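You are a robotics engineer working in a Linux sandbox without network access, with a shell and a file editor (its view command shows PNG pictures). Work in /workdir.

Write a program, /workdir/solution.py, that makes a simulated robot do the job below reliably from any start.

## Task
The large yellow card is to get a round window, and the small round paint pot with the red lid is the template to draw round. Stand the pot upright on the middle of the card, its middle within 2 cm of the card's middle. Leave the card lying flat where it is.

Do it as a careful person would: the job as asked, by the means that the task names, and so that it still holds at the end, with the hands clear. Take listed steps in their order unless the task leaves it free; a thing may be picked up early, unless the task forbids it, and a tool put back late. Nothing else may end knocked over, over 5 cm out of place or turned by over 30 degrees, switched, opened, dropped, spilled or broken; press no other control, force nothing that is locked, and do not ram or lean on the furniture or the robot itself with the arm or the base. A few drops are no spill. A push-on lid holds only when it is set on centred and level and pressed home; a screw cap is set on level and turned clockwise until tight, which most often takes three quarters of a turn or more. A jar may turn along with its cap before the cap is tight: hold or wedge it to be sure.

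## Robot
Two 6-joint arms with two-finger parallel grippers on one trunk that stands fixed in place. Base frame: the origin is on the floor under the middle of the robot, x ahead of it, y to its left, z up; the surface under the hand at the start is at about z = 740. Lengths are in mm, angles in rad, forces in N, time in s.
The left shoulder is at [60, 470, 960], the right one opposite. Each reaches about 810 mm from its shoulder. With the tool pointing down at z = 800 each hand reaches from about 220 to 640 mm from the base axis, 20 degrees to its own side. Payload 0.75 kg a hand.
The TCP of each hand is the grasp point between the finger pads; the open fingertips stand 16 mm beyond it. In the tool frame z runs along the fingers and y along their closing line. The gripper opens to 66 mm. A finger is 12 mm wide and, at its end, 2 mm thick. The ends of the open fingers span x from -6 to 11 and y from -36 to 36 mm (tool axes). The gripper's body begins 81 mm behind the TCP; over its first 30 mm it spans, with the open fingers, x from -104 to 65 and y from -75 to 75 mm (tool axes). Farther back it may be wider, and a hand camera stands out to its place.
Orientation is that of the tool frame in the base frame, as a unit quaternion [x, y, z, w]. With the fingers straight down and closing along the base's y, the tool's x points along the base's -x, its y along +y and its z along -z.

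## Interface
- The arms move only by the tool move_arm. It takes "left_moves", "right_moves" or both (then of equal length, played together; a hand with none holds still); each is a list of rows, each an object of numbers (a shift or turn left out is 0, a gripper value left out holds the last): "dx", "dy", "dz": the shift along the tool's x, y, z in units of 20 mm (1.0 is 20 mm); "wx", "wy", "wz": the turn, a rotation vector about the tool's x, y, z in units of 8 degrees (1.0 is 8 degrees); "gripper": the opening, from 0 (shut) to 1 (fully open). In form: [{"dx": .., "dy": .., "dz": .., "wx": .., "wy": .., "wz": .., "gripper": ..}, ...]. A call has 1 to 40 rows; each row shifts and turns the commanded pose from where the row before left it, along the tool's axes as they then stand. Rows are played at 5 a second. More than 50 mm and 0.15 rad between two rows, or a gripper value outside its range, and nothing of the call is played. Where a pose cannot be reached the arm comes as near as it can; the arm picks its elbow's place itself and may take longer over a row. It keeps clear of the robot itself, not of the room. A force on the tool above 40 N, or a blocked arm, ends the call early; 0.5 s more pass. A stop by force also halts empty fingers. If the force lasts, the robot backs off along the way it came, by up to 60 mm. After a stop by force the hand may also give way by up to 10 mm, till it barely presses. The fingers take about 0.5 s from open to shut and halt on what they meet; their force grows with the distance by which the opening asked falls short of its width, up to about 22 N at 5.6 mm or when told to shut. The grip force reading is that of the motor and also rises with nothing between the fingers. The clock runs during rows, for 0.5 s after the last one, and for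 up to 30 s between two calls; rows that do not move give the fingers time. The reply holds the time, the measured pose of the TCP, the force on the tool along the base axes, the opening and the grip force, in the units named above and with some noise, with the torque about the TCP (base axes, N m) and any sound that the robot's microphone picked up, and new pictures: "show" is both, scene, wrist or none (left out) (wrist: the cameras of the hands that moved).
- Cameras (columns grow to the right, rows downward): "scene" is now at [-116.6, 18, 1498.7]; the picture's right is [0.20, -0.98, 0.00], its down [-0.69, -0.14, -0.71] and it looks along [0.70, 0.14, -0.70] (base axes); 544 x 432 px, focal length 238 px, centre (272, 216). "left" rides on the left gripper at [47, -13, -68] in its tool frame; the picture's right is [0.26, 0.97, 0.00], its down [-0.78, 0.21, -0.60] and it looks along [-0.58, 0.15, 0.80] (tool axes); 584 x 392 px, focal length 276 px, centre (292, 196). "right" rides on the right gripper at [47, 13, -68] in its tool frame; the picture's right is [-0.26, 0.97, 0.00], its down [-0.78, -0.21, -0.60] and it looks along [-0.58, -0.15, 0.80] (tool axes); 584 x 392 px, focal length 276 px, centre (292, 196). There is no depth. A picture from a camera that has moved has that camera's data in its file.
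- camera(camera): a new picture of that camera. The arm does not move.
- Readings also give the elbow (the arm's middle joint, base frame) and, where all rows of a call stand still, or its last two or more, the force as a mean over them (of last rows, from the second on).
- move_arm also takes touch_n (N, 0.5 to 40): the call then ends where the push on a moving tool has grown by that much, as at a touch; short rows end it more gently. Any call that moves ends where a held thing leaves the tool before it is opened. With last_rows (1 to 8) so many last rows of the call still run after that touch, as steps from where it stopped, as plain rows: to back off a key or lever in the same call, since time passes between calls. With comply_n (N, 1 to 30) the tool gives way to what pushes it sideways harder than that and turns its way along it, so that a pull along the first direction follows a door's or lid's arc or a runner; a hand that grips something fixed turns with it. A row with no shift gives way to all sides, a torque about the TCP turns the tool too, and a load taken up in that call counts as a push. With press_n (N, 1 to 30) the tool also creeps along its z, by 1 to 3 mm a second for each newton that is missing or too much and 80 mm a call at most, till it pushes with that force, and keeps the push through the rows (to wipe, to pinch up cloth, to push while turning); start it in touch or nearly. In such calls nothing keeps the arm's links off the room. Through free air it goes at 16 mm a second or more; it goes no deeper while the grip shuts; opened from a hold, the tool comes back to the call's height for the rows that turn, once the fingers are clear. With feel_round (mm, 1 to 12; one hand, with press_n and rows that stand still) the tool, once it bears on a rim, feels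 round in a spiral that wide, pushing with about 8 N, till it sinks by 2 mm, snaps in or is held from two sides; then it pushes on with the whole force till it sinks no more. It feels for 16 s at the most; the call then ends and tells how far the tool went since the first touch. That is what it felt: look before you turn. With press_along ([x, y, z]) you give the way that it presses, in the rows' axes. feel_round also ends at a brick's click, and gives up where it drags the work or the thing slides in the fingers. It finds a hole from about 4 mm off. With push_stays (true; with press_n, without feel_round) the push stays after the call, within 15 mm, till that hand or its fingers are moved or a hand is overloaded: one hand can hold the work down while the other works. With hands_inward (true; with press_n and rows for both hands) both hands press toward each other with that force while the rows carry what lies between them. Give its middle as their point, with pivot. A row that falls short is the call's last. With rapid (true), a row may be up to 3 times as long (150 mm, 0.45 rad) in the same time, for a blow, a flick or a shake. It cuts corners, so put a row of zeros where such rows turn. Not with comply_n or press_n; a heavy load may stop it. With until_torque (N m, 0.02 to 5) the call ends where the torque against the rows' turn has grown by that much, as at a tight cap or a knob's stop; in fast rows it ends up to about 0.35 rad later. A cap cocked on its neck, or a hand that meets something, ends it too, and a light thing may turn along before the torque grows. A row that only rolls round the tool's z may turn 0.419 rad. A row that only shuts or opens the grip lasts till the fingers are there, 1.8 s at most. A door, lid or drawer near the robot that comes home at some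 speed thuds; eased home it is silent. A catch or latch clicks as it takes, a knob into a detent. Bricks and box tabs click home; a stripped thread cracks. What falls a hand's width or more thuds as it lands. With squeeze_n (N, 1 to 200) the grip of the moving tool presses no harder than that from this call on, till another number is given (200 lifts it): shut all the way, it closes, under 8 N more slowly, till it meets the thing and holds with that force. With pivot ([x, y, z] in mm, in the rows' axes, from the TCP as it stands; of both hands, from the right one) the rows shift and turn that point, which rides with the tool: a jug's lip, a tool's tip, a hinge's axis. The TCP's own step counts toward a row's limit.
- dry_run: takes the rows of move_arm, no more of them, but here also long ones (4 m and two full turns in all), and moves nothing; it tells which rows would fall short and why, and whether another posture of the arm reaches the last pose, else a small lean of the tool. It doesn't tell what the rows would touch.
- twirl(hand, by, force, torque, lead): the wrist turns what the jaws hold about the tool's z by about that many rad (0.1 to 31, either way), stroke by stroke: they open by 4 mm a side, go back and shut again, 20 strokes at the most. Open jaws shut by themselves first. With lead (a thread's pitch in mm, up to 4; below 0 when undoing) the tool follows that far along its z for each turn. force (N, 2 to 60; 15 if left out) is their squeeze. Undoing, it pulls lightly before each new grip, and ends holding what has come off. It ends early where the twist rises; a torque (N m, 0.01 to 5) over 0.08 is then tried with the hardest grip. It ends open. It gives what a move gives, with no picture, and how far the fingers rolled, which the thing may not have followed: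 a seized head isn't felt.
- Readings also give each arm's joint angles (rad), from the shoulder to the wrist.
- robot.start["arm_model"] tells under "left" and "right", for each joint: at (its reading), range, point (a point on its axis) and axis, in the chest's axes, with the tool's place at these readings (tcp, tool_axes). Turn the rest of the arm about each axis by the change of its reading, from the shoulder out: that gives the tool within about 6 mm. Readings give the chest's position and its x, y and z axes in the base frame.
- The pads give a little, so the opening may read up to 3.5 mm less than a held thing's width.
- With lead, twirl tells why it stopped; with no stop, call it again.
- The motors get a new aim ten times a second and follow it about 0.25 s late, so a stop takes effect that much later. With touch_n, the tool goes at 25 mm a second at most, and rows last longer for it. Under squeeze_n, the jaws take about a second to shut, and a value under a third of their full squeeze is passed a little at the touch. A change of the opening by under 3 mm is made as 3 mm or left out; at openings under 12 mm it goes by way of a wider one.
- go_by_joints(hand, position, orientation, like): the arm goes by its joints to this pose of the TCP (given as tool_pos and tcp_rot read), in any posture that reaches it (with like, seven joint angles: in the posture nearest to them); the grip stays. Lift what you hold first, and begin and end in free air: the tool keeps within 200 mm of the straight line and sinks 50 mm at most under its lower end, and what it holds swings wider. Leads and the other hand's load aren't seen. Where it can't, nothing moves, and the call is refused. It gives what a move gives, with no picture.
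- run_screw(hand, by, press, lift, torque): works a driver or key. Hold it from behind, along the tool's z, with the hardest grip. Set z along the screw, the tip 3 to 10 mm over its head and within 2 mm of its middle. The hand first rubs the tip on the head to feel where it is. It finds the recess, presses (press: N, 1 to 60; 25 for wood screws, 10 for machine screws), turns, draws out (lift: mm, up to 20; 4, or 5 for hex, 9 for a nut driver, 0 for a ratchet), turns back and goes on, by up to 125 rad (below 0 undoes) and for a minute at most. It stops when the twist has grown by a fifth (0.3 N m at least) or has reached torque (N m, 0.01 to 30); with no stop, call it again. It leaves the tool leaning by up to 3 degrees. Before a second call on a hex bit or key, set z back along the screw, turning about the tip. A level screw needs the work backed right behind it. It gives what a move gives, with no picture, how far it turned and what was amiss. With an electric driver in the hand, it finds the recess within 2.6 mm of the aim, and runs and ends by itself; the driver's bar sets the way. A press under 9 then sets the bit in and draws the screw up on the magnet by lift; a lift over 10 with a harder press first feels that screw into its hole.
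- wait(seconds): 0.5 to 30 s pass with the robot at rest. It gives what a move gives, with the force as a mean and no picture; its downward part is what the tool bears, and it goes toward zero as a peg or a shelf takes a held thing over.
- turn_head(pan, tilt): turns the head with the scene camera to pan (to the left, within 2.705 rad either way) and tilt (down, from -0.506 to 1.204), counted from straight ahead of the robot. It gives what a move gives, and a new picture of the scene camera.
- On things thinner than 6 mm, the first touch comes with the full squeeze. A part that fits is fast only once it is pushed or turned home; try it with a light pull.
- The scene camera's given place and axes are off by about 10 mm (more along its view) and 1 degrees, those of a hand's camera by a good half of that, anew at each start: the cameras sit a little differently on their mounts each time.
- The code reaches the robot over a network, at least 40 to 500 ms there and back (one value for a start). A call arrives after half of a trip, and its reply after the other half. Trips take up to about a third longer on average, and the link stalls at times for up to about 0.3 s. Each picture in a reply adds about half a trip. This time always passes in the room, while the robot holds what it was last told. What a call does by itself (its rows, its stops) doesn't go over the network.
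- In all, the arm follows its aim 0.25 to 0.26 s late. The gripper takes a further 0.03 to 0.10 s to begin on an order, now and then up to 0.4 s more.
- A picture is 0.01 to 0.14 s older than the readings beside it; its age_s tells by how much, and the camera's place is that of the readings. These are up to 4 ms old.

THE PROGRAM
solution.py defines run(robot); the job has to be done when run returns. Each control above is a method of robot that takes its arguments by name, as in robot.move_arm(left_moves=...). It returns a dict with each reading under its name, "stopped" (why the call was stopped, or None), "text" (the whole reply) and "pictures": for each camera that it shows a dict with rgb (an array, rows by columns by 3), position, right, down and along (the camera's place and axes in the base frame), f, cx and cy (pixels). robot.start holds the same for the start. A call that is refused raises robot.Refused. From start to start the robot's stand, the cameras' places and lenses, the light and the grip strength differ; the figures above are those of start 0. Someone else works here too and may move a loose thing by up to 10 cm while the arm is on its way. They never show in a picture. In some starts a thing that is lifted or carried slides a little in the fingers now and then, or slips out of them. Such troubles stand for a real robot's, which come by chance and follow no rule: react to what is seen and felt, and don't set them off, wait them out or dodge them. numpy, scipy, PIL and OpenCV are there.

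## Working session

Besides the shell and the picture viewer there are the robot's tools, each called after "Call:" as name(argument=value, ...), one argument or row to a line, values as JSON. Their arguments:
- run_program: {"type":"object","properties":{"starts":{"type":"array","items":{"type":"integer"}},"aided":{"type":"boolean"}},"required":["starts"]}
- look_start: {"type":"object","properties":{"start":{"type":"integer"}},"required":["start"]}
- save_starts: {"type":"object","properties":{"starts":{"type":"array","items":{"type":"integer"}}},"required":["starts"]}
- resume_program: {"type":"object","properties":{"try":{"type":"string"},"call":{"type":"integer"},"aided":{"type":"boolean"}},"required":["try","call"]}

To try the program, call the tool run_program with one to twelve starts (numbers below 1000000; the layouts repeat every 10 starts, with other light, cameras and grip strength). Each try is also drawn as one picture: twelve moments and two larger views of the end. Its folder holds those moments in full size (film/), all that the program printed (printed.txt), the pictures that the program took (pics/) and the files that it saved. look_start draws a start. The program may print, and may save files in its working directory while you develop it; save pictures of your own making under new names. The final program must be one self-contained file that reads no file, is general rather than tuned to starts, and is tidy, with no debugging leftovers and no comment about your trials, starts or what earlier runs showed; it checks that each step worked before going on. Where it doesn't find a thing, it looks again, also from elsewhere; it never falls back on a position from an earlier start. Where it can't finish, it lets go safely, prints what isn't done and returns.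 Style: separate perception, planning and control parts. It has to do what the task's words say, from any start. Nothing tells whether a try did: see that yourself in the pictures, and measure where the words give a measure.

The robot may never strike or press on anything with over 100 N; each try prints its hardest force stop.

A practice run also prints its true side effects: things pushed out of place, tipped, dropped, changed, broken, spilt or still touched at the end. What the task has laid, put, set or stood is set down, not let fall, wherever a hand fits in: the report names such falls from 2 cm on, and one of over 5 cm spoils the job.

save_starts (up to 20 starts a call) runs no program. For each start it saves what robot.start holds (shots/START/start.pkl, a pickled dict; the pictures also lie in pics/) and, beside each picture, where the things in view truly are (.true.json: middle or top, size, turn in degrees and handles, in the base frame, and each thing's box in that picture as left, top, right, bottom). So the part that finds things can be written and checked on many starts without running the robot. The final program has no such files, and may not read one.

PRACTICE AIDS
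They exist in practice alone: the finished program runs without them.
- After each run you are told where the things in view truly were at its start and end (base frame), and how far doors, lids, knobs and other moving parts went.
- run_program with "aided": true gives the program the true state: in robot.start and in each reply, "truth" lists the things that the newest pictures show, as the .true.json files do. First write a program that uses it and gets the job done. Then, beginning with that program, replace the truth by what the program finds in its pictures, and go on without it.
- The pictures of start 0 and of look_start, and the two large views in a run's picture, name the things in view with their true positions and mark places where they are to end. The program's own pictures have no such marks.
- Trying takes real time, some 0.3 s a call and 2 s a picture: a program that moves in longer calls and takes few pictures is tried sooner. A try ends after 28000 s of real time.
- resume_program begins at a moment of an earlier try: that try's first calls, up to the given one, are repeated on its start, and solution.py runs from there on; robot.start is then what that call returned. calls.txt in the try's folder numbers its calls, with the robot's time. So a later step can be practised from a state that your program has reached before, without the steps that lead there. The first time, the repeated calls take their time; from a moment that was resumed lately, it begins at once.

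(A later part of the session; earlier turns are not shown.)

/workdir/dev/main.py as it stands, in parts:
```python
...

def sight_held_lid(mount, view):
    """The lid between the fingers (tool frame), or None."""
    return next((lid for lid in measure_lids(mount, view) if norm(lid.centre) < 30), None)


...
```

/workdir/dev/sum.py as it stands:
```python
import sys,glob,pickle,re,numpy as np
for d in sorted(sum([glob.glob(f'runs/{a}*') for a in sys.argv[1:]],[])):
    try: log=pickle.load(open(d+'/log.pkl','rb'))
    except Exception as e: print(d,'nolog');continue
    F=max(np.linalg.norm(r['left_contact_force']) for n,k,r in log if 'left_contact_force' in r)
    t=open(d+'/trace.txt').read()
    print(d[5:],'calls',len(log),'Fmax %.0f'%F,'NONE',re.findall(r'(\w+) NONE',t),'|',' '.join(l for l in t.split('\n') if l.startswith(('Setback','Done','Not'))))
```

Call:
run_program(
  starts=[3,4,5,6,7,8,9,10,11,12],
  aided=true,
)

```text
start 3: the program ran to its end; ended at 63 s after 45 calls; force stops 0; side effects: none; picture: runs/008_start3/film.png
truly, at the start (base frame, mm): paint pot middle [430.0, 10.0, 760.0], turned -90.0 degrees; perforated card middle [643.0, 146.0, 744.0], its own corners [[572.0, 249.0, 742.0], [564.0, 49.0, 742.0], [714.0, 43.0, 742.0], [722.0, 243.0, 742.0]], 100% lying open; paint pot lid middle [430.0, 10.0, 776.0], turned -90.0 degrees; paper strip middle [550.0, -114.0, 740.0], its own corners [[452.0, -78.0, 740.0], [645.0, -160.0, 740.0], [649.0, -151.0, 740.0], [456.0, -69.0, 740.0]], 100% lying open; paper folding stick middle [535.0, -225.0, 743.0], turned -4.0 degrees; glue stick cap middle [655.0, -215.0, 816.0], turned -90.0 degrees; cutting mat middle [650.0, 150.0, 741.0], turned -90.0 degrees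; steel ruler middle [651.0, 321.0, 742.0], turned 179.0 degrees; glue stick middle [655.0, -215.0, 778.0], turned -90.0 degrees; wooden gift tag middle [515.0, -350.0, 741.0], turned -96.0 degrees
truly, at the end (base frame, mm): paint pot middle [648.0, 143.0, 762.0], turned -82.0 degrees; perforated card middle [643.0, 146.0, 743.0], its own corners [[572.0, 249.0, 742.0], [564.0, 49.0, 742.0], [714.0, 43.0, 742.0], [722.0, 243.0, 742.0]], 100% lying open; wooden gift tag middle [515.0, -350.0, 741.0], turned -96.0 degrees; wooden gift tag middle [510.0, -445.0, 741.0], turned -85.0 degrees; paper folding stick middle [535.0, -225.0, 743.0], turned -4.0 degrees; perforated card middle [545.0, 585.0, 742.0], its own corners [[467.0, 682.0, 740.0], [474.0, 482.0, 740.0], [624.0, 488.0, 740.0], [617.0, 687.0, 740.0]], 100% lying open; glue stick cap middle [655.0, -215.0, 816.0], turned -90.0 degrees
truly, parts that move: corner rounder button slides from 0 (shut) to 8 (open) mm: -0 at the start, -0 to -0 on the way, -0 at the end; punch drawer slides from 0 (shut) to 92 (open) mm: 0 at the start, 0 to 0 on the way, 0 at the end; embosser lever turns from 0 (shut) to 28 (open) degrees: -0 at the start, -0 to -0 on the way, -0 at the end; stapler arm turns from 0 (shut) to 10 (open) degrees: -0 at the start, -0 to -0 on the way, -0 at the end; circle punch lever turns from 0 (shut) to 24 (open) degrees: -0 at the start, -0 to -0 on the way, -0 at the end; embosser upper die slides from 0 (shut) to 4 (open) mm: -0 at the start, -0 to -0 on the way, -0 at the end; circle punch ram slides from 0 (shut) to 4 (open) mm: -0 at the start, -0 to -0 on the way, -0 at the end
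Done: the pot stands upright on the card, 6 mm from its middle.

start 4: the program ran to its end; ended at 56 s after 41 calls; force stops 0; side effects: none; picture: runs/008_start4/film.png
truly, at the start (base frame, mm): paint pot middle [380.0, 10.0, 760.0], turned -90.0 degrees; perforated card middle [593.0, 146.0, 744.0], its own corners [[522.0, 249.0, 742.0], [514.0, 49.0, 742.0], [664.0, 43.0, 742.0], [672.0, 243.0, 742.0]], 100% lying open; paint pot lid middle [380.0, 10.0, 776.0], turned -90.0 degrees; paper strip middle [500.0, -114.0, 740.0], its own corners [[402.0, -78.0, 740.0], [595.0, -160.0, 740.0], [599.0, -151.0, 740.0], [406.0, -69.0, 740.0]], 100% lying open; paper folding stick middle [485.0, -225.0, 743.0], turned -4.0 degrees; glue stick cap middle [605.0, -215.0, 816.0], turned -90.0 degrees; cutting mat middle [600.0, 150.0, 741.0], turned -90.0 degrees; steel ruler middle [601.0, 321.0, 742.0], turned 179.0 degrees; glue stick middle [605.0, -215.0, 778.0], turned -90.0 degrees; wooden gift tag middle [465.0, -350.0, 741.0], turned -96.0 degrees; eraser middle [600.0, -290.0, 745.0], turned -22.0 degrees
truly, at the end (base frame, mm): paint pot middle [600.0, 144.0, 762.0], turned -66.0 degrees; perforated card middle [594.0, 146.0, 743.0], its own corners [[523.0, 249.0, 742.0], [515.0, 49.0, 742.0], [664.0, 43.0, 742.0], [673.0, 242.0, 742.0]], 100% lying open; wooden gift tag middle [465.0, -350.0, 741.0], turned -96.0 degrees; wooden gift tag middle [460.0, -445.0, 741.0], turned -85.0 degrees; paper folding stick middle [485.0, -225.0, 743.0], turned -4.0 degrees; glue stick cap middle [605.0, -215.0, 816.0], turned -90.0 degrees; wooden plaque middle [590.0, -415.0, 743.0], turned -86.0 degrees; perforated card middle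 [495.0, 585.0, 742.0], its own corners [[417.0, 682.0, 740.0], [424.0, 482.0, 740.0], [574.0, 488.0, 740.0], [567.0, 687.0, 740.0]], 100% lying open; steel ruler middle [601.0, 321.0, 742.0], turned 179.0 degrees; eraser middle [600.0, -290.0, 745.0], turned -22.0 degrees; glue stick middle [605.0, -215.0, 778.0], turned -90.0 degrees; paper strip middle [500.0, -114.0, 740.0], its own corners [[402.0, -78.0, 740.0], [595.0, -160.0, 740.0], [599.0, -151.0, 740.0], [406.0, -69.0, 740.0]], 100% lying open; green-backed scouring sponge middle [580.0, -575.0, 756.0]; paint pot lid middle [600.0, 144.0, 779.0], turned -66.0 degrees
truly, parts that move: corner rounder button slides from 0 (shut) to 8 (open) mm: -0 at the start, -0 to -0 on the way, -0 at the end; embosser upper die slides from 0 (shut) to 4 (open) mm: -0 at the start, -0 to -0 on the way, -0 at the end; punch drawer slides from 0 (shut) to 92 (open) mm: 0 at the start, 0 to 0 on the way, 0 at the end; embosser lever turns from 0 (shut) to 28 (open) degrees: -0 at the start, -0 to -0 on the way, -0 at the end
Done: the pot stands upright on the card, 7 mm from its middle.

start 5: the program ran to its end; ended at 66 s after 43 calls; force stops 0; side effects: none; picture: runs/008_start5/film.png
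truly, at the start (base frame, mm): paint pot middle [380.0, -40.0, 760.0], turned -90.0 degrees; perforated card middle [593.0, 96.0, 744.0], its own corners [[522.0, 199.0, 742.0], [514.0, 0.0, 742.0], [664.0, -6.0, 742.0], [672.0, 193.0, 742.0]], 100% lying open; paint pot lid middle [380.0, -40.0, 776.0], turned -90.0 degrees; paper strip middle [500.0, -164.0, 740.0], its own corners [[402.0, -128.0, 740.0], [595.0, -210.0, 740.0], [599.0, -201.0, 740.0], [406.0, -119.0, 740.0]], 100% lying open; paper folding stick middle [485.0, -275.0, 743.0], turned -4.0 degrees; glue stick cap middle [605.0, -265.0, 816.0], turned -90.0 degrees; glue stick middle [605.0, -265.0, 778.0], turned -90.0 degrees; wooden gift tag middle [465.0, -400.0, 741.0], turned -96.0 degrees; eraser middle [600.0, -340.0, 745.0], turned -22.0 degrees; cutting mat middle [600.0, 100.0, 741.0], turned -90.0 degrees; thanks stamp middle [705.0, -278.0, 768.0], turned -71.0 degrees; wooden gift tag middle [460.0, -495.0, 741.0], turned -85.0 degrees; wooden plaque middle [590.0, -465.0, 743.0], turned -86.0 degrees; steel ruler middle [601.0, 271.0, 742.0], turned 179.0 degrees; for you stamp middle [728.0, -347.0, 768.0], turned -114.0 degrees
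truly, at the end (base frame, mm): paint pot middle [594.0, 95.0, 762.0], turned -67.0 degrees; perforated card middle [594.0, 95.0, 743.0], its own corners [[523.0, 198.0, 742.0], [515.0, -2.0, 742.0], [665.0, -7.0, 742.0], [673.0, 192.0, 742.0]], 100% lying open; wooden gift tag middle [465.0, -400.0, 741.0], turned -96.0 degrees; paper folding stick middle [485.0, -275.0, 743.0], turned -4.0 degrees; wooden gift tag middle [460.0, -495.0, 741.0], turned -85.0 degrees; perforated card middle [495.0, 535.0, 742.0], its own corners [[417.0, 632.0, 740.0], [424.0, 433.0, 740.0], [573.0, 438.0, 740.0], [566.0, 637.0, 740.0]], 100% lying open; glue stick cap middle [605.0, -265.0, 816.0], turned -90.0 degrees; paper strip middle [500.0, -164.0, 740.0], its own corners [[402.0, -128.0, 740.0], [595.0, -210.0, 740.0], [599.0, -201.0, 740.0], [406.0, -119.0, 740.0]], 100% lying open; glue stick middle [605.0, -265.0, 778.0], turned -90.0 degrees; eraser middle [600.0, -340.0, 745.0], turned -22.0 degrees; wooden plaque middle [590.0, -465.0, 743.0], turned -86.0 degrees; steel ruler middle [601.0, 271.0, 742.0], turned 179.0 degrees
truly, parts that move: corner rounder button slides from 0 (shut) to 8 (open) mm: -0 at the start, -0 to -0 on the way, -0 at the end; punch drawer slides from 0 (shut) to 92 (open) mm: 0 at the start, 0 to 0 on the way, 0 at the end; embosser lever turns from 0 (shut) to 28 (open) degrees: -0 at the start, -0 to -0 on the way, -0 at the end; circle punch ram slides from 0 (shut) to 4 (open) mm: -0 at the start, -0 to -0 on the way, -0 at the end; embosser upper die slides from 0 (shut) to 4 (open) mm: -0 at the start, -0 to -0 on the way, -0 at the end
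Done: the pot stands upright on the card, 3 mm from its middle.

start 6: the program ran to its end; ended at 57 s after 43 calls; force stops 0; side effects: none; picture: runs/008_start6/film.png
truly, at the start (base frame, mm): paint pot middle [430.0, 10.0, 760.0], turned -90.0 degrees; perforated card middle [643.0, 146.0, 744.0], its own corners [[572.0, 249.0, 742.0], [564.0, 50.0, 742.0], [714.0, 44.0, 742.0], [722.0, 243.0, 742.0]], 100% lying open; paint pot lid middle [430.0, 10.0, 776.0], turned -90.0 degrees; paper strip middle [550.0, -114.0, 740.0], its own corners [[452.0, -78.0, 740.0], [645.0, -160.0, 740.0], [649.0, -151.0, 740.0], [456.0, -69.0, 740.0]], 100% lying open; paper folding stick middle [535.0, -225.0, 743.0], turned -4.0 degrees; glue stick cap middle [655.0, -215.0, 816.0], turned -90.0 degrees; glue stick middle [655.0, -215.0, 778.0], turned -90.0 degrees; wooden gift tag middle [515.0, -350.0, 741.0], turned -96.0 degrees; eraser middle [650.0, -290.0, 745.0], turned -22.0 degrees; wooden gift tag middle [510.0, -445.0, 741.0], turned -85.0 degrees; cutting mat middle [650.0, 150.0, 741.0], turned -90.0 degrees; steel ruler middle [651.0, 321.0, 742.0], turned 179.0 degrees; thanks stamp middle [755.0, -228.0, 768.0], turned -71.0 degrees; wooden plaque middle [640.0, -415.0, 743.0], turned -86.0 degrees
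truly, at the end (base frame, mm): paint pot middle [645.0, 145.0, 762.0], turned -85.0 degrees; perforated card middle [645.0, 145.0, 743.0], its own corners [[574.0, 249.0, 742.0], [565.0, 49.0, 742.0], [715.0, 42.0, 742.0], [724.0, 241.0, 742.0]], 100% lying open; wooden gift tag middle [515.0, -350.0, 741.0], turned -96.0 degrees; wooden gift tag middle [510.0, -445.0, 741.0], turned -85.0 degrees; paper folding stick middle [535.0, -225.0, 743.0], turned -4.0 degrees; perforated card middle [545.0, 585.0, 742.0], its own corners [[467.0, 682.0, 740.0], [474.0, 483.0, 740.0], [623.0, 488.0, 740.0], [616.0, 687.0, 740.0]], 100% lying open; glue stick cap middle [655.0, -215.0, 816.0], turned -90.0 degrees; wooden plaque middle [640.0, -415.0, 743.0], turned -86.0 degrees
truly, parts that move: corner rounder button slides from 0 (shut) to 8 (open) mm: -0 at the start, -0 to -0 on the way, -0 at the end; punch drawer slides from 0 (shut) to 92 (open) mm: 0 at the start, 0 to 0 on the way, 0 at the end; embosser lever turns from 0 (shut) to 28 (open) degrees: -0 at the start, -0 to -0 on the way, -0 at the end; stapler arm turns from 0 (shut) to 10 (open) degrees: -0 at the start, -0 to -0 on the way, -0 at the end; circle punch lever turns from 0 (shut) to 24 (open) degrees: -0 at the start, -0 to -0 on the way, -0 at the end; embosser upper die slides from 0 (shut) to 4 (open) mm: -0 at the start, -0 to -0 on the way, -0 at the end
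Done: the pot stands upright on the card, 2 mm from its middle.

start 7: the program ran to its end; ended at 63 s after 39 calls; force stops 0; side effects: none; picture: runs/008_start7/film.png
truly, at the start (base frame, mm): paint pot middle [380.0, 10.0, 760.0], turned -90.0 degrees; perforated card middle [593.0, 146.0, 744.0], its own corners [[522.0, 249.0, 742.0], [514.0, 49.0, 742.0], [664.0, 43.0, 742.0], [672.0, 243.0, 742.0]], 100% lying open; paint pot lid middle [380.0, 10.0, 776.0], turned -90.0 degrees; paper strip middle [500.0, -114.0, 740.0], its own corners [[402.0, -78.0, 740.0], [595.0, -160.0, 740.0], [599.0, -151.0, 740.0], [406.0, -69.0, 740.0]], 100% lying open; paper folding stick middle [485.0, -225.0, 743.0], turned -4.0 degrees; glue stick cap middle [605.0, -215.0, 816.0], turned -90.0 degrees; glue stick middle [605.0, -215.0, 778.0], turned -90.0 degrees; wooden gift tag middle [465.0, -350.0, 741.0], turned -96.0 degrees; eraser middle [600.0, -290.0, 745.0], turned -22.0 degrees; steel ruler middle [601.0, 321.0, 742.0], turned 179.0 degrees; cutting mat middle [600.0, 150.0, 741.0], turned -90.0 degrees; thanks stamp middle [705.0, -228.0, 768.0], turned -71.0 degrees; wooden gift tag middle [460.0, -445.0, 741.0], turned -85.0 degrees; wooden plaque middle [590.0, -415.0, 743.0], turned -86.0 degrees; perforated card middle [495.0, 585.0, 742.0], its own corners [[417.0, 682.0, 740.0], [424.0, 482.0, 740.0], [574.0, 488.0, 740.0], [567.0, 687.0, 740.0]], 100% lying open; for you stamp middle [728.0, -297.0, 768.0], turned -114.0 degrees
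truly, at the end (base frame, mm): paint pot middle [593.0, 145.0, 762.0], turned -65.0 degrees; perforated card middle [593.0, 146.0, 743.0], its own corners [[522.0, 249.0, 742.0], [514.0, 49.0, 742.0], [664.0, 43.0, 742.0], [672.0, 243.0, 742.0]], 100% lying open; wooden gift tag middle [465.0, -350.0, 741.0], turned -96.0 degrees; wooden gift tag middle [460.0, -445.0, 741.0], turned -85.0 degrees; paper folding stick middle [485.0, -225.0, 743.0], turned -4.0 degrees; glue stick cap middle [605.0, -215.0, 816.0], turned -90.0 degrees; perforated card middle [495.0, 585.0, 742.0], its own corners [[417.0, 682.0, 740.0], [424.0, 482.0, 740.0], [574.0, 488.0, 740.0], [567.0, 687.0, 740.0]], 100% lying open; wooden plaque middle [590.0, -415.0, 743.0], turned -86.0 degrees; steel ruler middle [601.0, 321.0, 742.0], turned 179.0 degrees; eraser middle [600.0, -290.0, 745.0], turned -22.0 degrees; glue stick middle [605.0, -215.0, 778.0], turned -90.0 degrees; paper strip middle [500.0, -114.0, 740.0], its own corners [[402.0, -78.0, 740.0], [595.0, -160.0, 740.0], [599.0, -151.0, 740.0], [406.0, -69.0, 740.0]], 100% lying open; green-backed scouring sponge middle [580.0, -575.0, 756.0]; paint pot lid middle [593.0, 145.0, 779.0], turned -65.0 degrees
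truly, parts that move: corner rounder button slides from 0 (shut) to 8 (open) mm: -0 at the start, -0 to -0 on the way, -0 at the end; embosser upper die slides from 0 (shut) to 4 (open) mm: -0 at the start, -0 to -0 on the way, -0 at the end; punch drawer slides from 0 (shut) to 92 (open) mm: 0 at the start, 0 to 0 on the way, 0 at the end; embosser lever turns from 0 (shut) to 28 (open) degrees: -0 at the start, -0 to -0 on the way, -0 at the end; circle punch ram slides from 0 (shut) to 4 (open) mm: -0 at the start, -0 to -0 on the way, -0 at the end
Done: the pot stands upright on the card, 4 mm from its middle.

start 8: the program ran to its end; ended at 57 s after 39 calls; force stops 0; side effects: none; picture: runs/008_start8/film.png
truly, at the start (base frame, mm): paint pot middle [380.0, -40.0, 760.0], turned -90.0 degrees; perforated card middle [593.0, 96.0, 744.0], its own corners [[522.0, 199.0, 742.0], [514.0, -1.0, 742.0], [664.0, -7.0, 742.0], [672.0, 193.0, 742.0]], 100% lying open; paint pot lid middle [380.0, -40.0, 776.0], turned -90.0 degrees; steel ruler middle [601.0, 271.0, 742.0], turned 179.0 degrees; cutting mat middle [600.0, 100.0, 741.0], turned -90.0 degrees; paper strip middle [500.0, -164.0, 740.0], its own corners [[402.0, -128.0, 740.0], [595.0, -210.0, 740.0], [599.0, -201.0, 740.0], [406.0, -119.0, 740.0]], 100% lying open; paper folding stick middle [485.0, -275.0, 743.0], turned -4.0 degrees; glue stick cap middle [605.0, -265.0, 816.0], turned -90.0 degrees; perforated card middle [495.0, 535.0, 742.0], its own corners [[417.0, 632.0, 740.0], [424.0, 432.0, 740.0], [574.0, 438.0, 740.0], [567.0, 637.0, 740.0]], 100% lying open; glue stick middle [605.0, -265.0, 778.0], turned -90.0 degrees; wooden gift tag middle [465.0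, -400.0, 741.0], turned -96.0 degrees
truly, at the end (base frame, mm): paint pot middle [594.0, 95.0, 762.0], turned -68.0 degrees; perforated card middle [594.0, 95.0, 743.0], its own corners [[523.0, 198.0, 742.0], [515.0, -1.0, 742.0], [665.0, -8.0, 742.0], [673.0, 192.0, 742.0]], 100% lying open; wooden gift tag middle [465.0, -400.0, 741.0], turned -96.0 degrees; wooden gift tag middle [460.0, -495.0, 741.0], turned -85.0 degrees; paper folding stick middle [485.0, -275.0, 743.0], turned -4.0 degrees; glue stick cap middle [605.0, -265.0, 816.0], turned -90.0 degrees; perforated card middle [495.0, 535.0, 742.0], its own corners [[417.0, 632.0, 740.0], [424.0, 432.0, 740.0], [574.0, 438.0, 740.0], [567.0, 637.0, 740.0]], 100% lying open; paper strip middle [500.0, -164.0, 740.0], its own corners [[402.0, -128.0, 740.0], [595.0, -210.0, 740.0], [599.0, -201.0, 740.0], [406.0, -119.0, 740.0]], 100% lying open; glue stick middle [605.0, -265.0, 778.0], turned -90.0 degrees; eraser middle [600.0, -340.0, 745.0], turned -22.0 degrees; wooden plaque middle [590.0, -465.0, 743.0], turned -86.0 degrees; steel ruler middle [601.0, 271.0, 742.0], turned 179.0 degrees
truly, parts that move: corner rounder button slides from 0 (shut) to 8 (open) mm: -0 at the start, -0 to -0 on the way, -0 at the end; circle punch ram slides from 0 (shut) to 4 (open) mm: -0 at the start, -0 to -0 on the way, -0 at the end; embosser lever turns from 0 (shut) to 28 (open) degrees: -0 at the start, -0 to -0 on the way, -0 at the end; embosser upper die slides from 0 (shut) to 4 (open) mm: -0 at the start, -0 to -0 on the way, -0 at the end; punch drawer slides from 0 (shut) to 92 (open) mm: 0 at the start, 0 to 0 on the way, 0 at the end
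Done: the pot stands upright on the card, 3 mm from its middle.

start 9: the program ran to its end; ended at 56 s after 40 calls; force stops 0; side effects: none; picture: runs/008_start9/film.png
truly, at the start (base frame, mm): paint pot middle [430.0, 10.0, 760.0], turned -90.0 degrees; perforated card middle [643.0, 146.0, 744.0], its own corners [[572.0, 249.0, 742.0], [564.0, 49.0, 742.0], [714.0, 43.0, 742.0], [722.0, 243.0, 742.0]], 100% lying open; paint pot lid middle [430.0, 10.0, 776.0], turned -90.0 degrees; paper strip middle [550.0, -114.0, 740.0], its own corners [[452.0, -78.0, 740.0], [645.0, -160.0, 740.0], [649.0, -151.0, 740.0], [456.0, -69.0, 740.0]], 100% lying open; paper folding stick middle [535.0, -225.0, 743.0], turned -4.0 degrees; glue stick cap middle [655.0, -215.0, 816.0], turned -90.0 degrees; wooden gift tag middle [515.0, -350.0, 741.0], turned -96.0 degrees; glue stick middle [655.0, -215.0, 778.0], turned -90.0 degrees; eraser middle [650.0, -290.0, 745.0], turned -22.0 degrees; cutting mat middle [650.0, 150.0, 741.0], turned -90.0 degrees; steel ruler middle [651.0, 321.0, 742.0], turned 179.0 degrees
truly, at the end (base frame, mm): paint pot middle [643.0, 146.0, 762.0], turned -82.0 degrees; perforated card middle [643.0, 146.0, 743.0], its own corners [[573.0, 249.0, 742.0], [564.0, 49.0, 742.0], [714.0, 42.0, 742.0], [723.0, 242.0, 742.0]], 100% lying open; wooden gift tag middle [515.0, -350.0, 741.0], turned -96.0 degrees; wooden gift tag middle [510.0, -445.0, 741.0], turned -85.0 degrees; paper folding stick middle [535.0, -225.0, 743.0], turned -4.0 degrees; perforated card middle [545.0, 585.0, 742.0], its own corners [[467.0, 682.0, 740.0], [474.0, 482.0, 740.0], [624.0, 488.0, 740.0], [617.0, 687.0, 740.0]],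 100% lying open; glue stick cap middle [655.0, -215.0, 816.0], turned -90.0 degrees; wooden plaque middle [640.0, -415.0, 743.0], turned -86.0 degrees
truly, parts that move: corner rounder button slides from 0 (shut) to 8 (open) mm: -0 at the start, -0 to -0 on the way, -0 at the end; punch drawer slides from 0 (shut) to 92 (open) mm: 0 at the start, 0 to 0 on the way, 0 at the end; embosser lever turns from 0 (shut) to 28 (open) degrees: -0 at the start, -0 to -0 on the way, -0 at the end; circle punch ram slides from 0 (shut) to 4 (open) mm: -0 at the start, -0 to -0 on the way, -0 at the end; circle punch lever turns from 0 (shut) to 24 (open) degrees: -0 at the start, -0 to -0 on the way, -0 at the end; embosser upper die slides from 0 (shut) to 4 (open) mm: -0 at the start, -0 to -0 on the way, -0 at the end
Done: the pot stands upright on the card, 2 mm from its middle.

start 10: the program ran to its end; ended at 71 s after 44 calls; force stops 0; side effects: none; picture: runs/008_start10/film.png
truly, at the start (base frame, mm): paint pot middle [430.0, 10.0, 760.0], turned -90.0 degrees; perforated card middle [643.0, 146.0, 744.0], its own corners [[572.0, 249.0, 742.0], [564.0, 50.0, 742.0], [714.0, 44.0, 742.0], [722.0, 243.0, 742.0]], 100% lying open; paint pot lid middle [430.0, 10.0, 776.0], turned -90.0 degrees; cutting mat middle [650.0, 150.0, 741.0], turned -90.0 degrees; steel ruler middle [651.0, 321.0, 742.0], turned 179.0 degrees; paper strip middle [550.0, -114.0, 740.0], its own corners [[452.0, -78.0, 740.0], [645.0, -160.0, 740.0], [649.0, -151.0, 740.0], [456.0, -69.0, 740.0]], 100% lying open; paper folding stick middle [535.0, -225.0, 743.0], turned -4.0 degrees
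truly, at the end (base frame, mm): paint pot middle [647.0, 144.0, 762.0], turned -82.0 degrees; perforated card middle [643.0, 146.0, 743.0], its own corners [[572.0, 249.0, 742.0], [564.0, 49.0, 742.0], [714.0, 43.0, 742.0], [722.0, 243.0, 742.0]], 100% lying open; wooden gift tag middle [515.0, -350.0, 741.0], turned -96.0 degrees; wooden gift tag middle [510.0, -445.0, 741.0], turned -85.0 degrees; paper folding stick middle [535.0, -225.0, 743.0], turned -4.0 degrees; perforated card middle [545.0, 585.0, 742.0], its own corners [[467.0, 682.0, 740.0], [474.0, 483.0, 740.0], [623.0, 488.0, 740.0], [616.0, 687.0, 740.0]], 100% lying open; glue stick cap middle [655.0, -215.0, 816.0], turned -90.0 degrees; wooden plaque middle [640.0, -415.0, 743.0], turned -86.0 degrees
truly, parts that move: corner rounder button slides from 0 (shut) to 8 (open) mm: -0 at the start, -0 to -0 on the way, -0 at the end; stapler arm turns from 0 (shut) to 10 (open) degrees: -0 at the start, -0 to -0 on the way, -0 at the end; punch drawer slides from 0 (shut) to 92 (open) mm: 0 at the start, 0 to 0 on the way, 0 at the end; circle punch ram slides from 0 (shut) to 4 (open) mm: -0 at the start, -0 to -0 on the way, -0 at the end; embosser lever turns from 0 (shut) to 28 (open) degrees: -0 at the start, -0 to -0 on the way, -0 at the end; circle punch lever turns from 0 (shut) to 24 (open) degrees: -0 at the start, -0 to -0 on the way, -0 at the end; embosser upper die slides from 0 (shut) to 4 (open) mm: -0 at the start, -0 to -0 on the way, -0 at the end
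Done: the pot stands upright on the card, 5 mm from its middle.

start 11: the program ran to its end; ended at 70 s after 40 calls; force stops 0; side effects: none; picture: runs/008_start11/film.png
truly, at the start (base frame, mm): paint pot middle [380.0, 10.0, 760.0], turned -90.0 degrees; perforated card middle [593.0, 146.0, 744.0], its own corners [[522.0, 249.0, 742.0], [514.0, 49.0, 742.0], [664.0, 43.0, 742.0], [672.0, 243.0, 742.0]], 100% lying open; paint pot lid middle [380.0, 10.0, 776.0], turned -90.0 degrees; paper strip middle [500.0, -114.0, 740.0], its own corners [[402.0, -78.0, 740.0], [595.0, -160.0, 740.0], [599.0, -151.0, 740.0], [406.0, -69.0, 740.0]], 100% lying open; paper folding stick middle [485.0, -225.0, 743.0], turned -4.0 degrees; glue stick cap middle [605.0, -215.0, 816.0], turned -90.0 degrees; steel ruler middle [601.0, 321.0, 742.0], turned 179.0 degrees; glue stick middle [605.0, -215.0, 778.0], turned -90.0 degrees; cutting mat middle [600.0, 150.0, 741.0], turned -90.0 degrees; wooden gift tag middle [465.0, -350.0, 741.0], turned -96.0 degrees; eraser middle [600.0, -290.0, 745.0], turned -22.0 degrees; perforated card middle [495.0, 585.0, 742.0], its own corners [[417.0, 682.0, 740.0], [424.0, 482.0, 740.0], [574.0, 488.0, 740.0], [567.0, 687.0, 740.0]], 100% lying open; wooden gift tag middle [460.0, -445.0, 741.0], turned -85.0 degrees
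truly, at the end (base frame, mm): paint pot middle [599.0, 143.0, 762.0], turned -65.0 degrees; perforated card middle [593.0, 146.0, 743.0], its own corners [[522.0, 249.0, 742.0], [514.0, 49.0, 742.0], [664.0, 43.0, 742.0], [672.0, 243.0, 742.0]], 100% lying open; wooden gift tag middle [465.0, -350.0, 741.0], turned -96.0 degrees; wooden gift tag middle [460.0, -445.0, 741.0], turned -85.0 degrees; paper folding stick middle [485.0, -225.0, 743.0], turned -4.0 degrees; glue stick cap middle [605.0, -215.0, 816.0], turned -90.0 degrees; perforated card middle [495.0, 585.0, 742.0], its own corners [[417.0, 682.0, 740.0], [424.0, 482.0, 740.0], [574.0, 488.0, 740.0], [567.0, 687.0, 740.0]], 100% lying open; wooden plaque middle [590.0, -415.0, 743.0], turned -86.0 degrees; steel ruler middle [601.0, 321.0, 742.0], turned 179.0 degrees; eraser middle [600.0, -290.0, 745.0], turned -22.0 degrees; glue stick middle [605.0, -215.0, 778.0], turned -90.0 degrees; paper strip middle [500.0, -114.0, 740.0], its own corners [[402.0, -78.0, 740.0], [595.0, -160.0, 740.0], [599.0, -151.0, 740.0], [406.0, -69.0, 740.0]], 100% lying open; paint pot lid middle [599.0, 143.0, 779.0], turned -65.0 degrees
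truly, parts that move: corner rounder button slides from 0 (shut) to 8 (open) mm: -0 at the start, -0 to -0 on the way, -0 at the end; stapler arm turns from 0 (shut) to 10 (open) degrees: -0 at the start, -0 to -0 on the way, -0 at the end; embosser lever turns from 0 (shut) to 28 (open) degrees: -0 at the start, -0 to -0 on the way, -0 at the end; punch drawer slides from 0 (shut) to 92 (open) mm: 0 at the start, 0 to 0 on the way, 0 at the end; circle punch ram slides from 0 (shut) to 4 (open) mm: -0 at the start, -0 to -0 on the way, -0 at the end; circle punch lever turns from 0 (shut) to 24 (open) degrees: -0 at the start, -0 to -0 on the way, -0 at the end; embosser upper die slides from 0 (shut) to 4 (open) mm: -0 at the start, -0 to -0 on the way, -0 at the end
Done: the pot stands upright on the card, 5 mm from its middle.

start 12: the program ran to its end; ended at 74 s after 43 calls; force stops 0; side effects: none; picture: runs/008_start12/film.png
truly, at the start (base frame, mm): paint pot middle [380.0, -40.0, 760.0], turned -90.0 degrees; perforated card middle [593.0, 96.0, 744.0], its own corners [[522.0, 199.0, 742.0], [514.0, -1.0, 742.0], [664.0, -7.0, 742.0], [672.0, 193.0, 742.0]], 100% lying open; paint pot lid middle [380.0, -40.0, 776.0], turned -90.0 degrees; paper strip middle [500.0, -164.0, 740.0], its own corners [[402.0, -128.0, 740.0], [595.0, -210.0, 740.0], [599.0, -201.0, 740.0], [406.0, -119.0, 740.0]], 100% lying open; paper folding stick middle [485.0, -275.0, 743.0], turned -4.0 degrees; glue stick cap middle [605.0, -265.0, 816.0], turned -90.0 degrees; glue stick middle [605.0, -265.0, 778.0], turned -90.0 degrees; cutting mat middle [600.0, 100.0, 741.0], turned -90.0 degrees; wooden gift tag middle [465.0, -400.0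, 741.0], turned -96.0 degrees; steel ruler middle [601.0, 271.0, 742.0], turned 179.0 degrees; eraser middle [600.0, -340.0, 745.0], turned -22.0 degrees
truly, at the end (base frame, mm): paint pot middle [597.0, 90.0, 762.0], turned -69.0 degrees; perforated card middle [595.0, 95.0, 743.0], its own corners [[524.0, 198.0, 742.0], [515.0, -2.0, 742.0], [665.0, -8.0, 742.0], [674.0, 192.0, 742.0]], 100% lying open; wooden gift tag middle [465.0, -400.0, 741.0], turned -96.0 degrees; wooden gift tag middle [460.0, -495.0, 741.0], turned -85.0 degrees; paper folding stick middle [485.0, -275.0, 743.0], turned -4.0 degrees; perforated card middle [495.0, 535.0, 742.0], its own corners [[417.0, 632.0, 740.0], [424.0, 432.0, 740.0], [574.0, 438.0, 740.0], [567.0, 637.0, 740.0]], 100% lying open; glue stick cap middle [605.0, -265.0, 816.0], turned -90.0 degrees; paper strip middle [500.0, -164.0, 740.0], its own corners [[402.0, -128.0, 740.0], [595.0, -210.0, 740.0], [599.0, -201.0, 740.0], [406.0, -119.0, 740.0]], 100% lying open; glue stick middle [605.0, -265.0, 778.0], turned -90.0 degrees; eraser middle [600.0, -340.0, 745.0], turned -22.0 degrees; wooden plaque middle [590.0, -465.0, 743.0], turned -86.0 degrees; steel ruler middle [601.0, 271.0, 742.0], turned 179.0 degrees
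truly, parts that move: corner rounder button slides from 0 (shut) to 8 (open) mm: -0 at the start, -0 to -0 on the way, -0 at the end; embosser upper die slides from 0 (shut) to 4 (open) mm: -0 at the start, -0 to -0 on the way, -0 at the end; embosser lever turns from 0 (shut) to 28 (open) degrees: -0 at the start, -0 to -0 on the way, -0 at the end; punch drawer slides from 0 (shut) to 92 (open) mm: 0 at the start, 0 to 0 on the way, 0 at the end; circle punch ram slides from 0 (shut) to 4 (open) mm: -0 at the start, -0 to -0 on the way, -0 at the end
Done: the pot stands upright on the card, 5 mm from its middle.
```

```bash
cd /workdir; python3 dev/sum.py 007 008; for i in 3 4 5 6 7 8 9 10 11 12; do echo $i $(grep sight_held runs/008_start$i/trace.txt | sed 's/sight_held_lid//; s/truth.*], /t/; s/axis.* t/t/' | tr -s ' '); done; grep -h measure_card runs/008*/trace.txt | cut -c14-; grep -h calibrate_mount runs/008*/trace.txt | cut -c16-36 | tr '\n' ' '
```

```text
007_start0 calls 45 Fmax 30 NONE [] | Done: the pot stands upright on the card, 5 mm from its middle.
007_start1 calls 40 Fmax 27 NONE [] | Done: the pot stands upright on the card, 4 mm from its middle.
007_start2 calls 49 Fmax 23 NONE ['find_pot', 'find_pot', 'find_pot', 'find_pot'] | Done: the pot stands upright on the card, 4 mm from its middle.
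008_start10 calls 45 Fmax 30 NONE [] | Done: the pot stands upright on the card, 5 mm from its middle.
008_start11 calls 41 Fmax 26 NONE [] | Done: the pot stands upright on the card, 5 mm from its middle.
008_start12 calls 44 Fmax 25 NONE [] | Done: the pot stands upright on the card, 5 mm from its middle.
008_start3 calls 46 Fmax 30 NONE [] | Done: the pot stands upright on the card, 6 mm from its middle.
008_start4 calls 42 Fmax 24 NONE [] | Done: the pot stands upright on the card, 7 mm from its middle.
008_start5 calls 44 Fmax 29 NONE [] | Done: the pot stands upright on the card, 3 mm from its middle.
008_start6 calls 44 Fmax 29 NONE [] | Done: the pot stands upright on the card, 2 mm from its middle.
008_start7 calls 40 Fmax 23 NONE [] | Done: the pot stands upright on the card, 4 mm from its middle.
008_start8 calls 40 Fmax 28 NONE [] | Done: the pot stands upright on the card, 3 mm from its middle.
008_start9 calls 41 Fmax 25 NONE [] | Done: the pot stands upright on the card, 2 mm from its middle.
3 [ 2.2 0. -6.8] t0) [ 2.2 -0. -6.7] t1) [ 1.8 -0.2 -6. ] t0) [ 2.2 -0.2 -6.5] t1) [ 2.4 -0.2 -6.9] t1)
4 [ 1.9 0.5 -7.3] t0) [ 1.7 0.5 -6.9] t1) [ 1.4 0.5 -6.6] t1) [ 1.9 0.4 -7.1] t1) [ 1.7 0.6 -6.8] t1)
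5 [ 2.7 0.5 -5. ] t0) [ 2.7 0.4 -4.9] t1) [ 2.5 0.2 -4.7] t1) [ 2.7 0.3 -4.9] t1) [ 2.7 0.4 -4.9] t1)
6 [ 2.5 0.1 -5.8] t0) [ 2.4 0.1 -5.7] t1) [ 2.5 -0.2 -5.9] t0) [ 2.5 -0.1 -5.9] t1) [ 2.5 -0.1 -5.8] t1)
7 [ 1.2 1.2 -5.6] t0) [ 1.3 1.1 -5.7] t2) [ 1.4 0.9 -6. ] t0) [ 1. 1.1 -5.4] t0) [ 1.1 1.3 -5.4] t0)
8 [ 1. 0.3 -6.4] t0) [ 0.8 0.2 -6.1] t1) [ 0.7 0.3 -5.9] t0) [ 1.1 0.1 -6.4] t1) [ 1. 0.3 -6.2] t1)
9 [ 3.5 0.1 -7.3] t0) [ 3.6 0. -7.6] t1) [ 3.1 -0.4 -6.4] t1) [ 3.5 -0.2 -7. ] t1) [ 3.6 -0.1 -7.1] t1)
10 [ 4.7 0.3 -6.8] t0) [ 4.5 0.4 -6.5] t1) [ 4.6 0.3 -6.8] t1) [ 4.6 0.4 -6.3] t2) [ 4.8 0.4 -6.9] t2)
11 [ 5.7 0.5 -6.7] t0) [ 5.4 0.5 -6.2] t1) [ 5.6 0.3 -6.5] t0) [ 5.7 0.1 -6.9] t1) [ 5.7 0.3 -6.9] t1)
12 [ 3.7 0.9 -5.9] t0) [ 3.8 0.8 -6. ] t2) [ 3.6 0.6 -5.8] t0) [ 3.8 0.7 -5.8] t0) [ 3.8 0.7 -5.9] t0)
[649.2 152.3 745.3] [202.2 151.7] moved [-3.5  7.8  2.6] card-lid [  3.1   5.1 -61.1] truth ([642.0, 140.0, 803.0], 2)
[600.  142.4 737.9] [203.5 152.9] moved [-2.8  1.3  0.8] card-lid [  3.1  -1.3 -64.6] truth ([594.0, 145.0, 805.0], 1)
[596.6  96.7 742.3] [201.3 151. ] moved [-8.   0.2  0.5] card-lid [ -2.8  -4.5 -64.5] truth ([596.0, 98.0, 806.0], 0)
[647.5 142.  741.2] [202.9 152.4] moved [1.  2.5 0.3] card-lid [  8.6  -0.9 -62.6] truth ([638.0, 144.0, 803.0], 1)
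[599.3 140.9 734. ] [203.1 154.8] moved [1.2 1.2 0.7] card-lid [  8.9  -1.2 -63.1] truth ([589.0, 146.0, 803.0], 1)
[595.1  97.1 739.7] [198.2 150. ] moved [ 3.9 -1.3  2.4] card-lid [ 10.   -5.1 -62.6] truth ([583.0, 101.0, 805.0], 1)
[642.8 144.9 741.6] [200.6 148.7] moved [-5.1 -3.5  2.1] card-lid [  2.4  -6.2 -61.1] truth ([640.0, 155.0, 804.0], 1)
[595.3 146.4 744.4] [198.3 149.2] moved [-2.  11.   2.9] card-lid [  4.1   7.  -61.1] truth ([588.0, 138.0, 804.0], 0)
[594.9  93.2 740.7] [199.9 152.7] moved [-4.1  1.7  2. ] card-lid [  3.1  -3.8 -60.8] truth ([591.0, 100.0, 803.0], 1)
[642.4 141.4 743.5] [199.8 150.5] moved [-3.2  3.1  1.2] card-lid [  3.7   0.3 -64.1] truth ([639.0, 146.0, 807.0], 1)
 [-3.8  5.7  1.7] tru  [ 4.1 -4.2 -3.9] tru  [-3.2 -9.6  6. ] tru  [-0.6  1.4 -3.5] tru  [-2.2 -3.9  1.2] tru  [-5.   4.6 15.3] tru  [-9.7 -0.6  1.1] tru  [-4.3 -5.2 -3. ] tru  [-2.2 -6.6 -1.3] tru  [-1.5  5.4 -2.4] tru 
```

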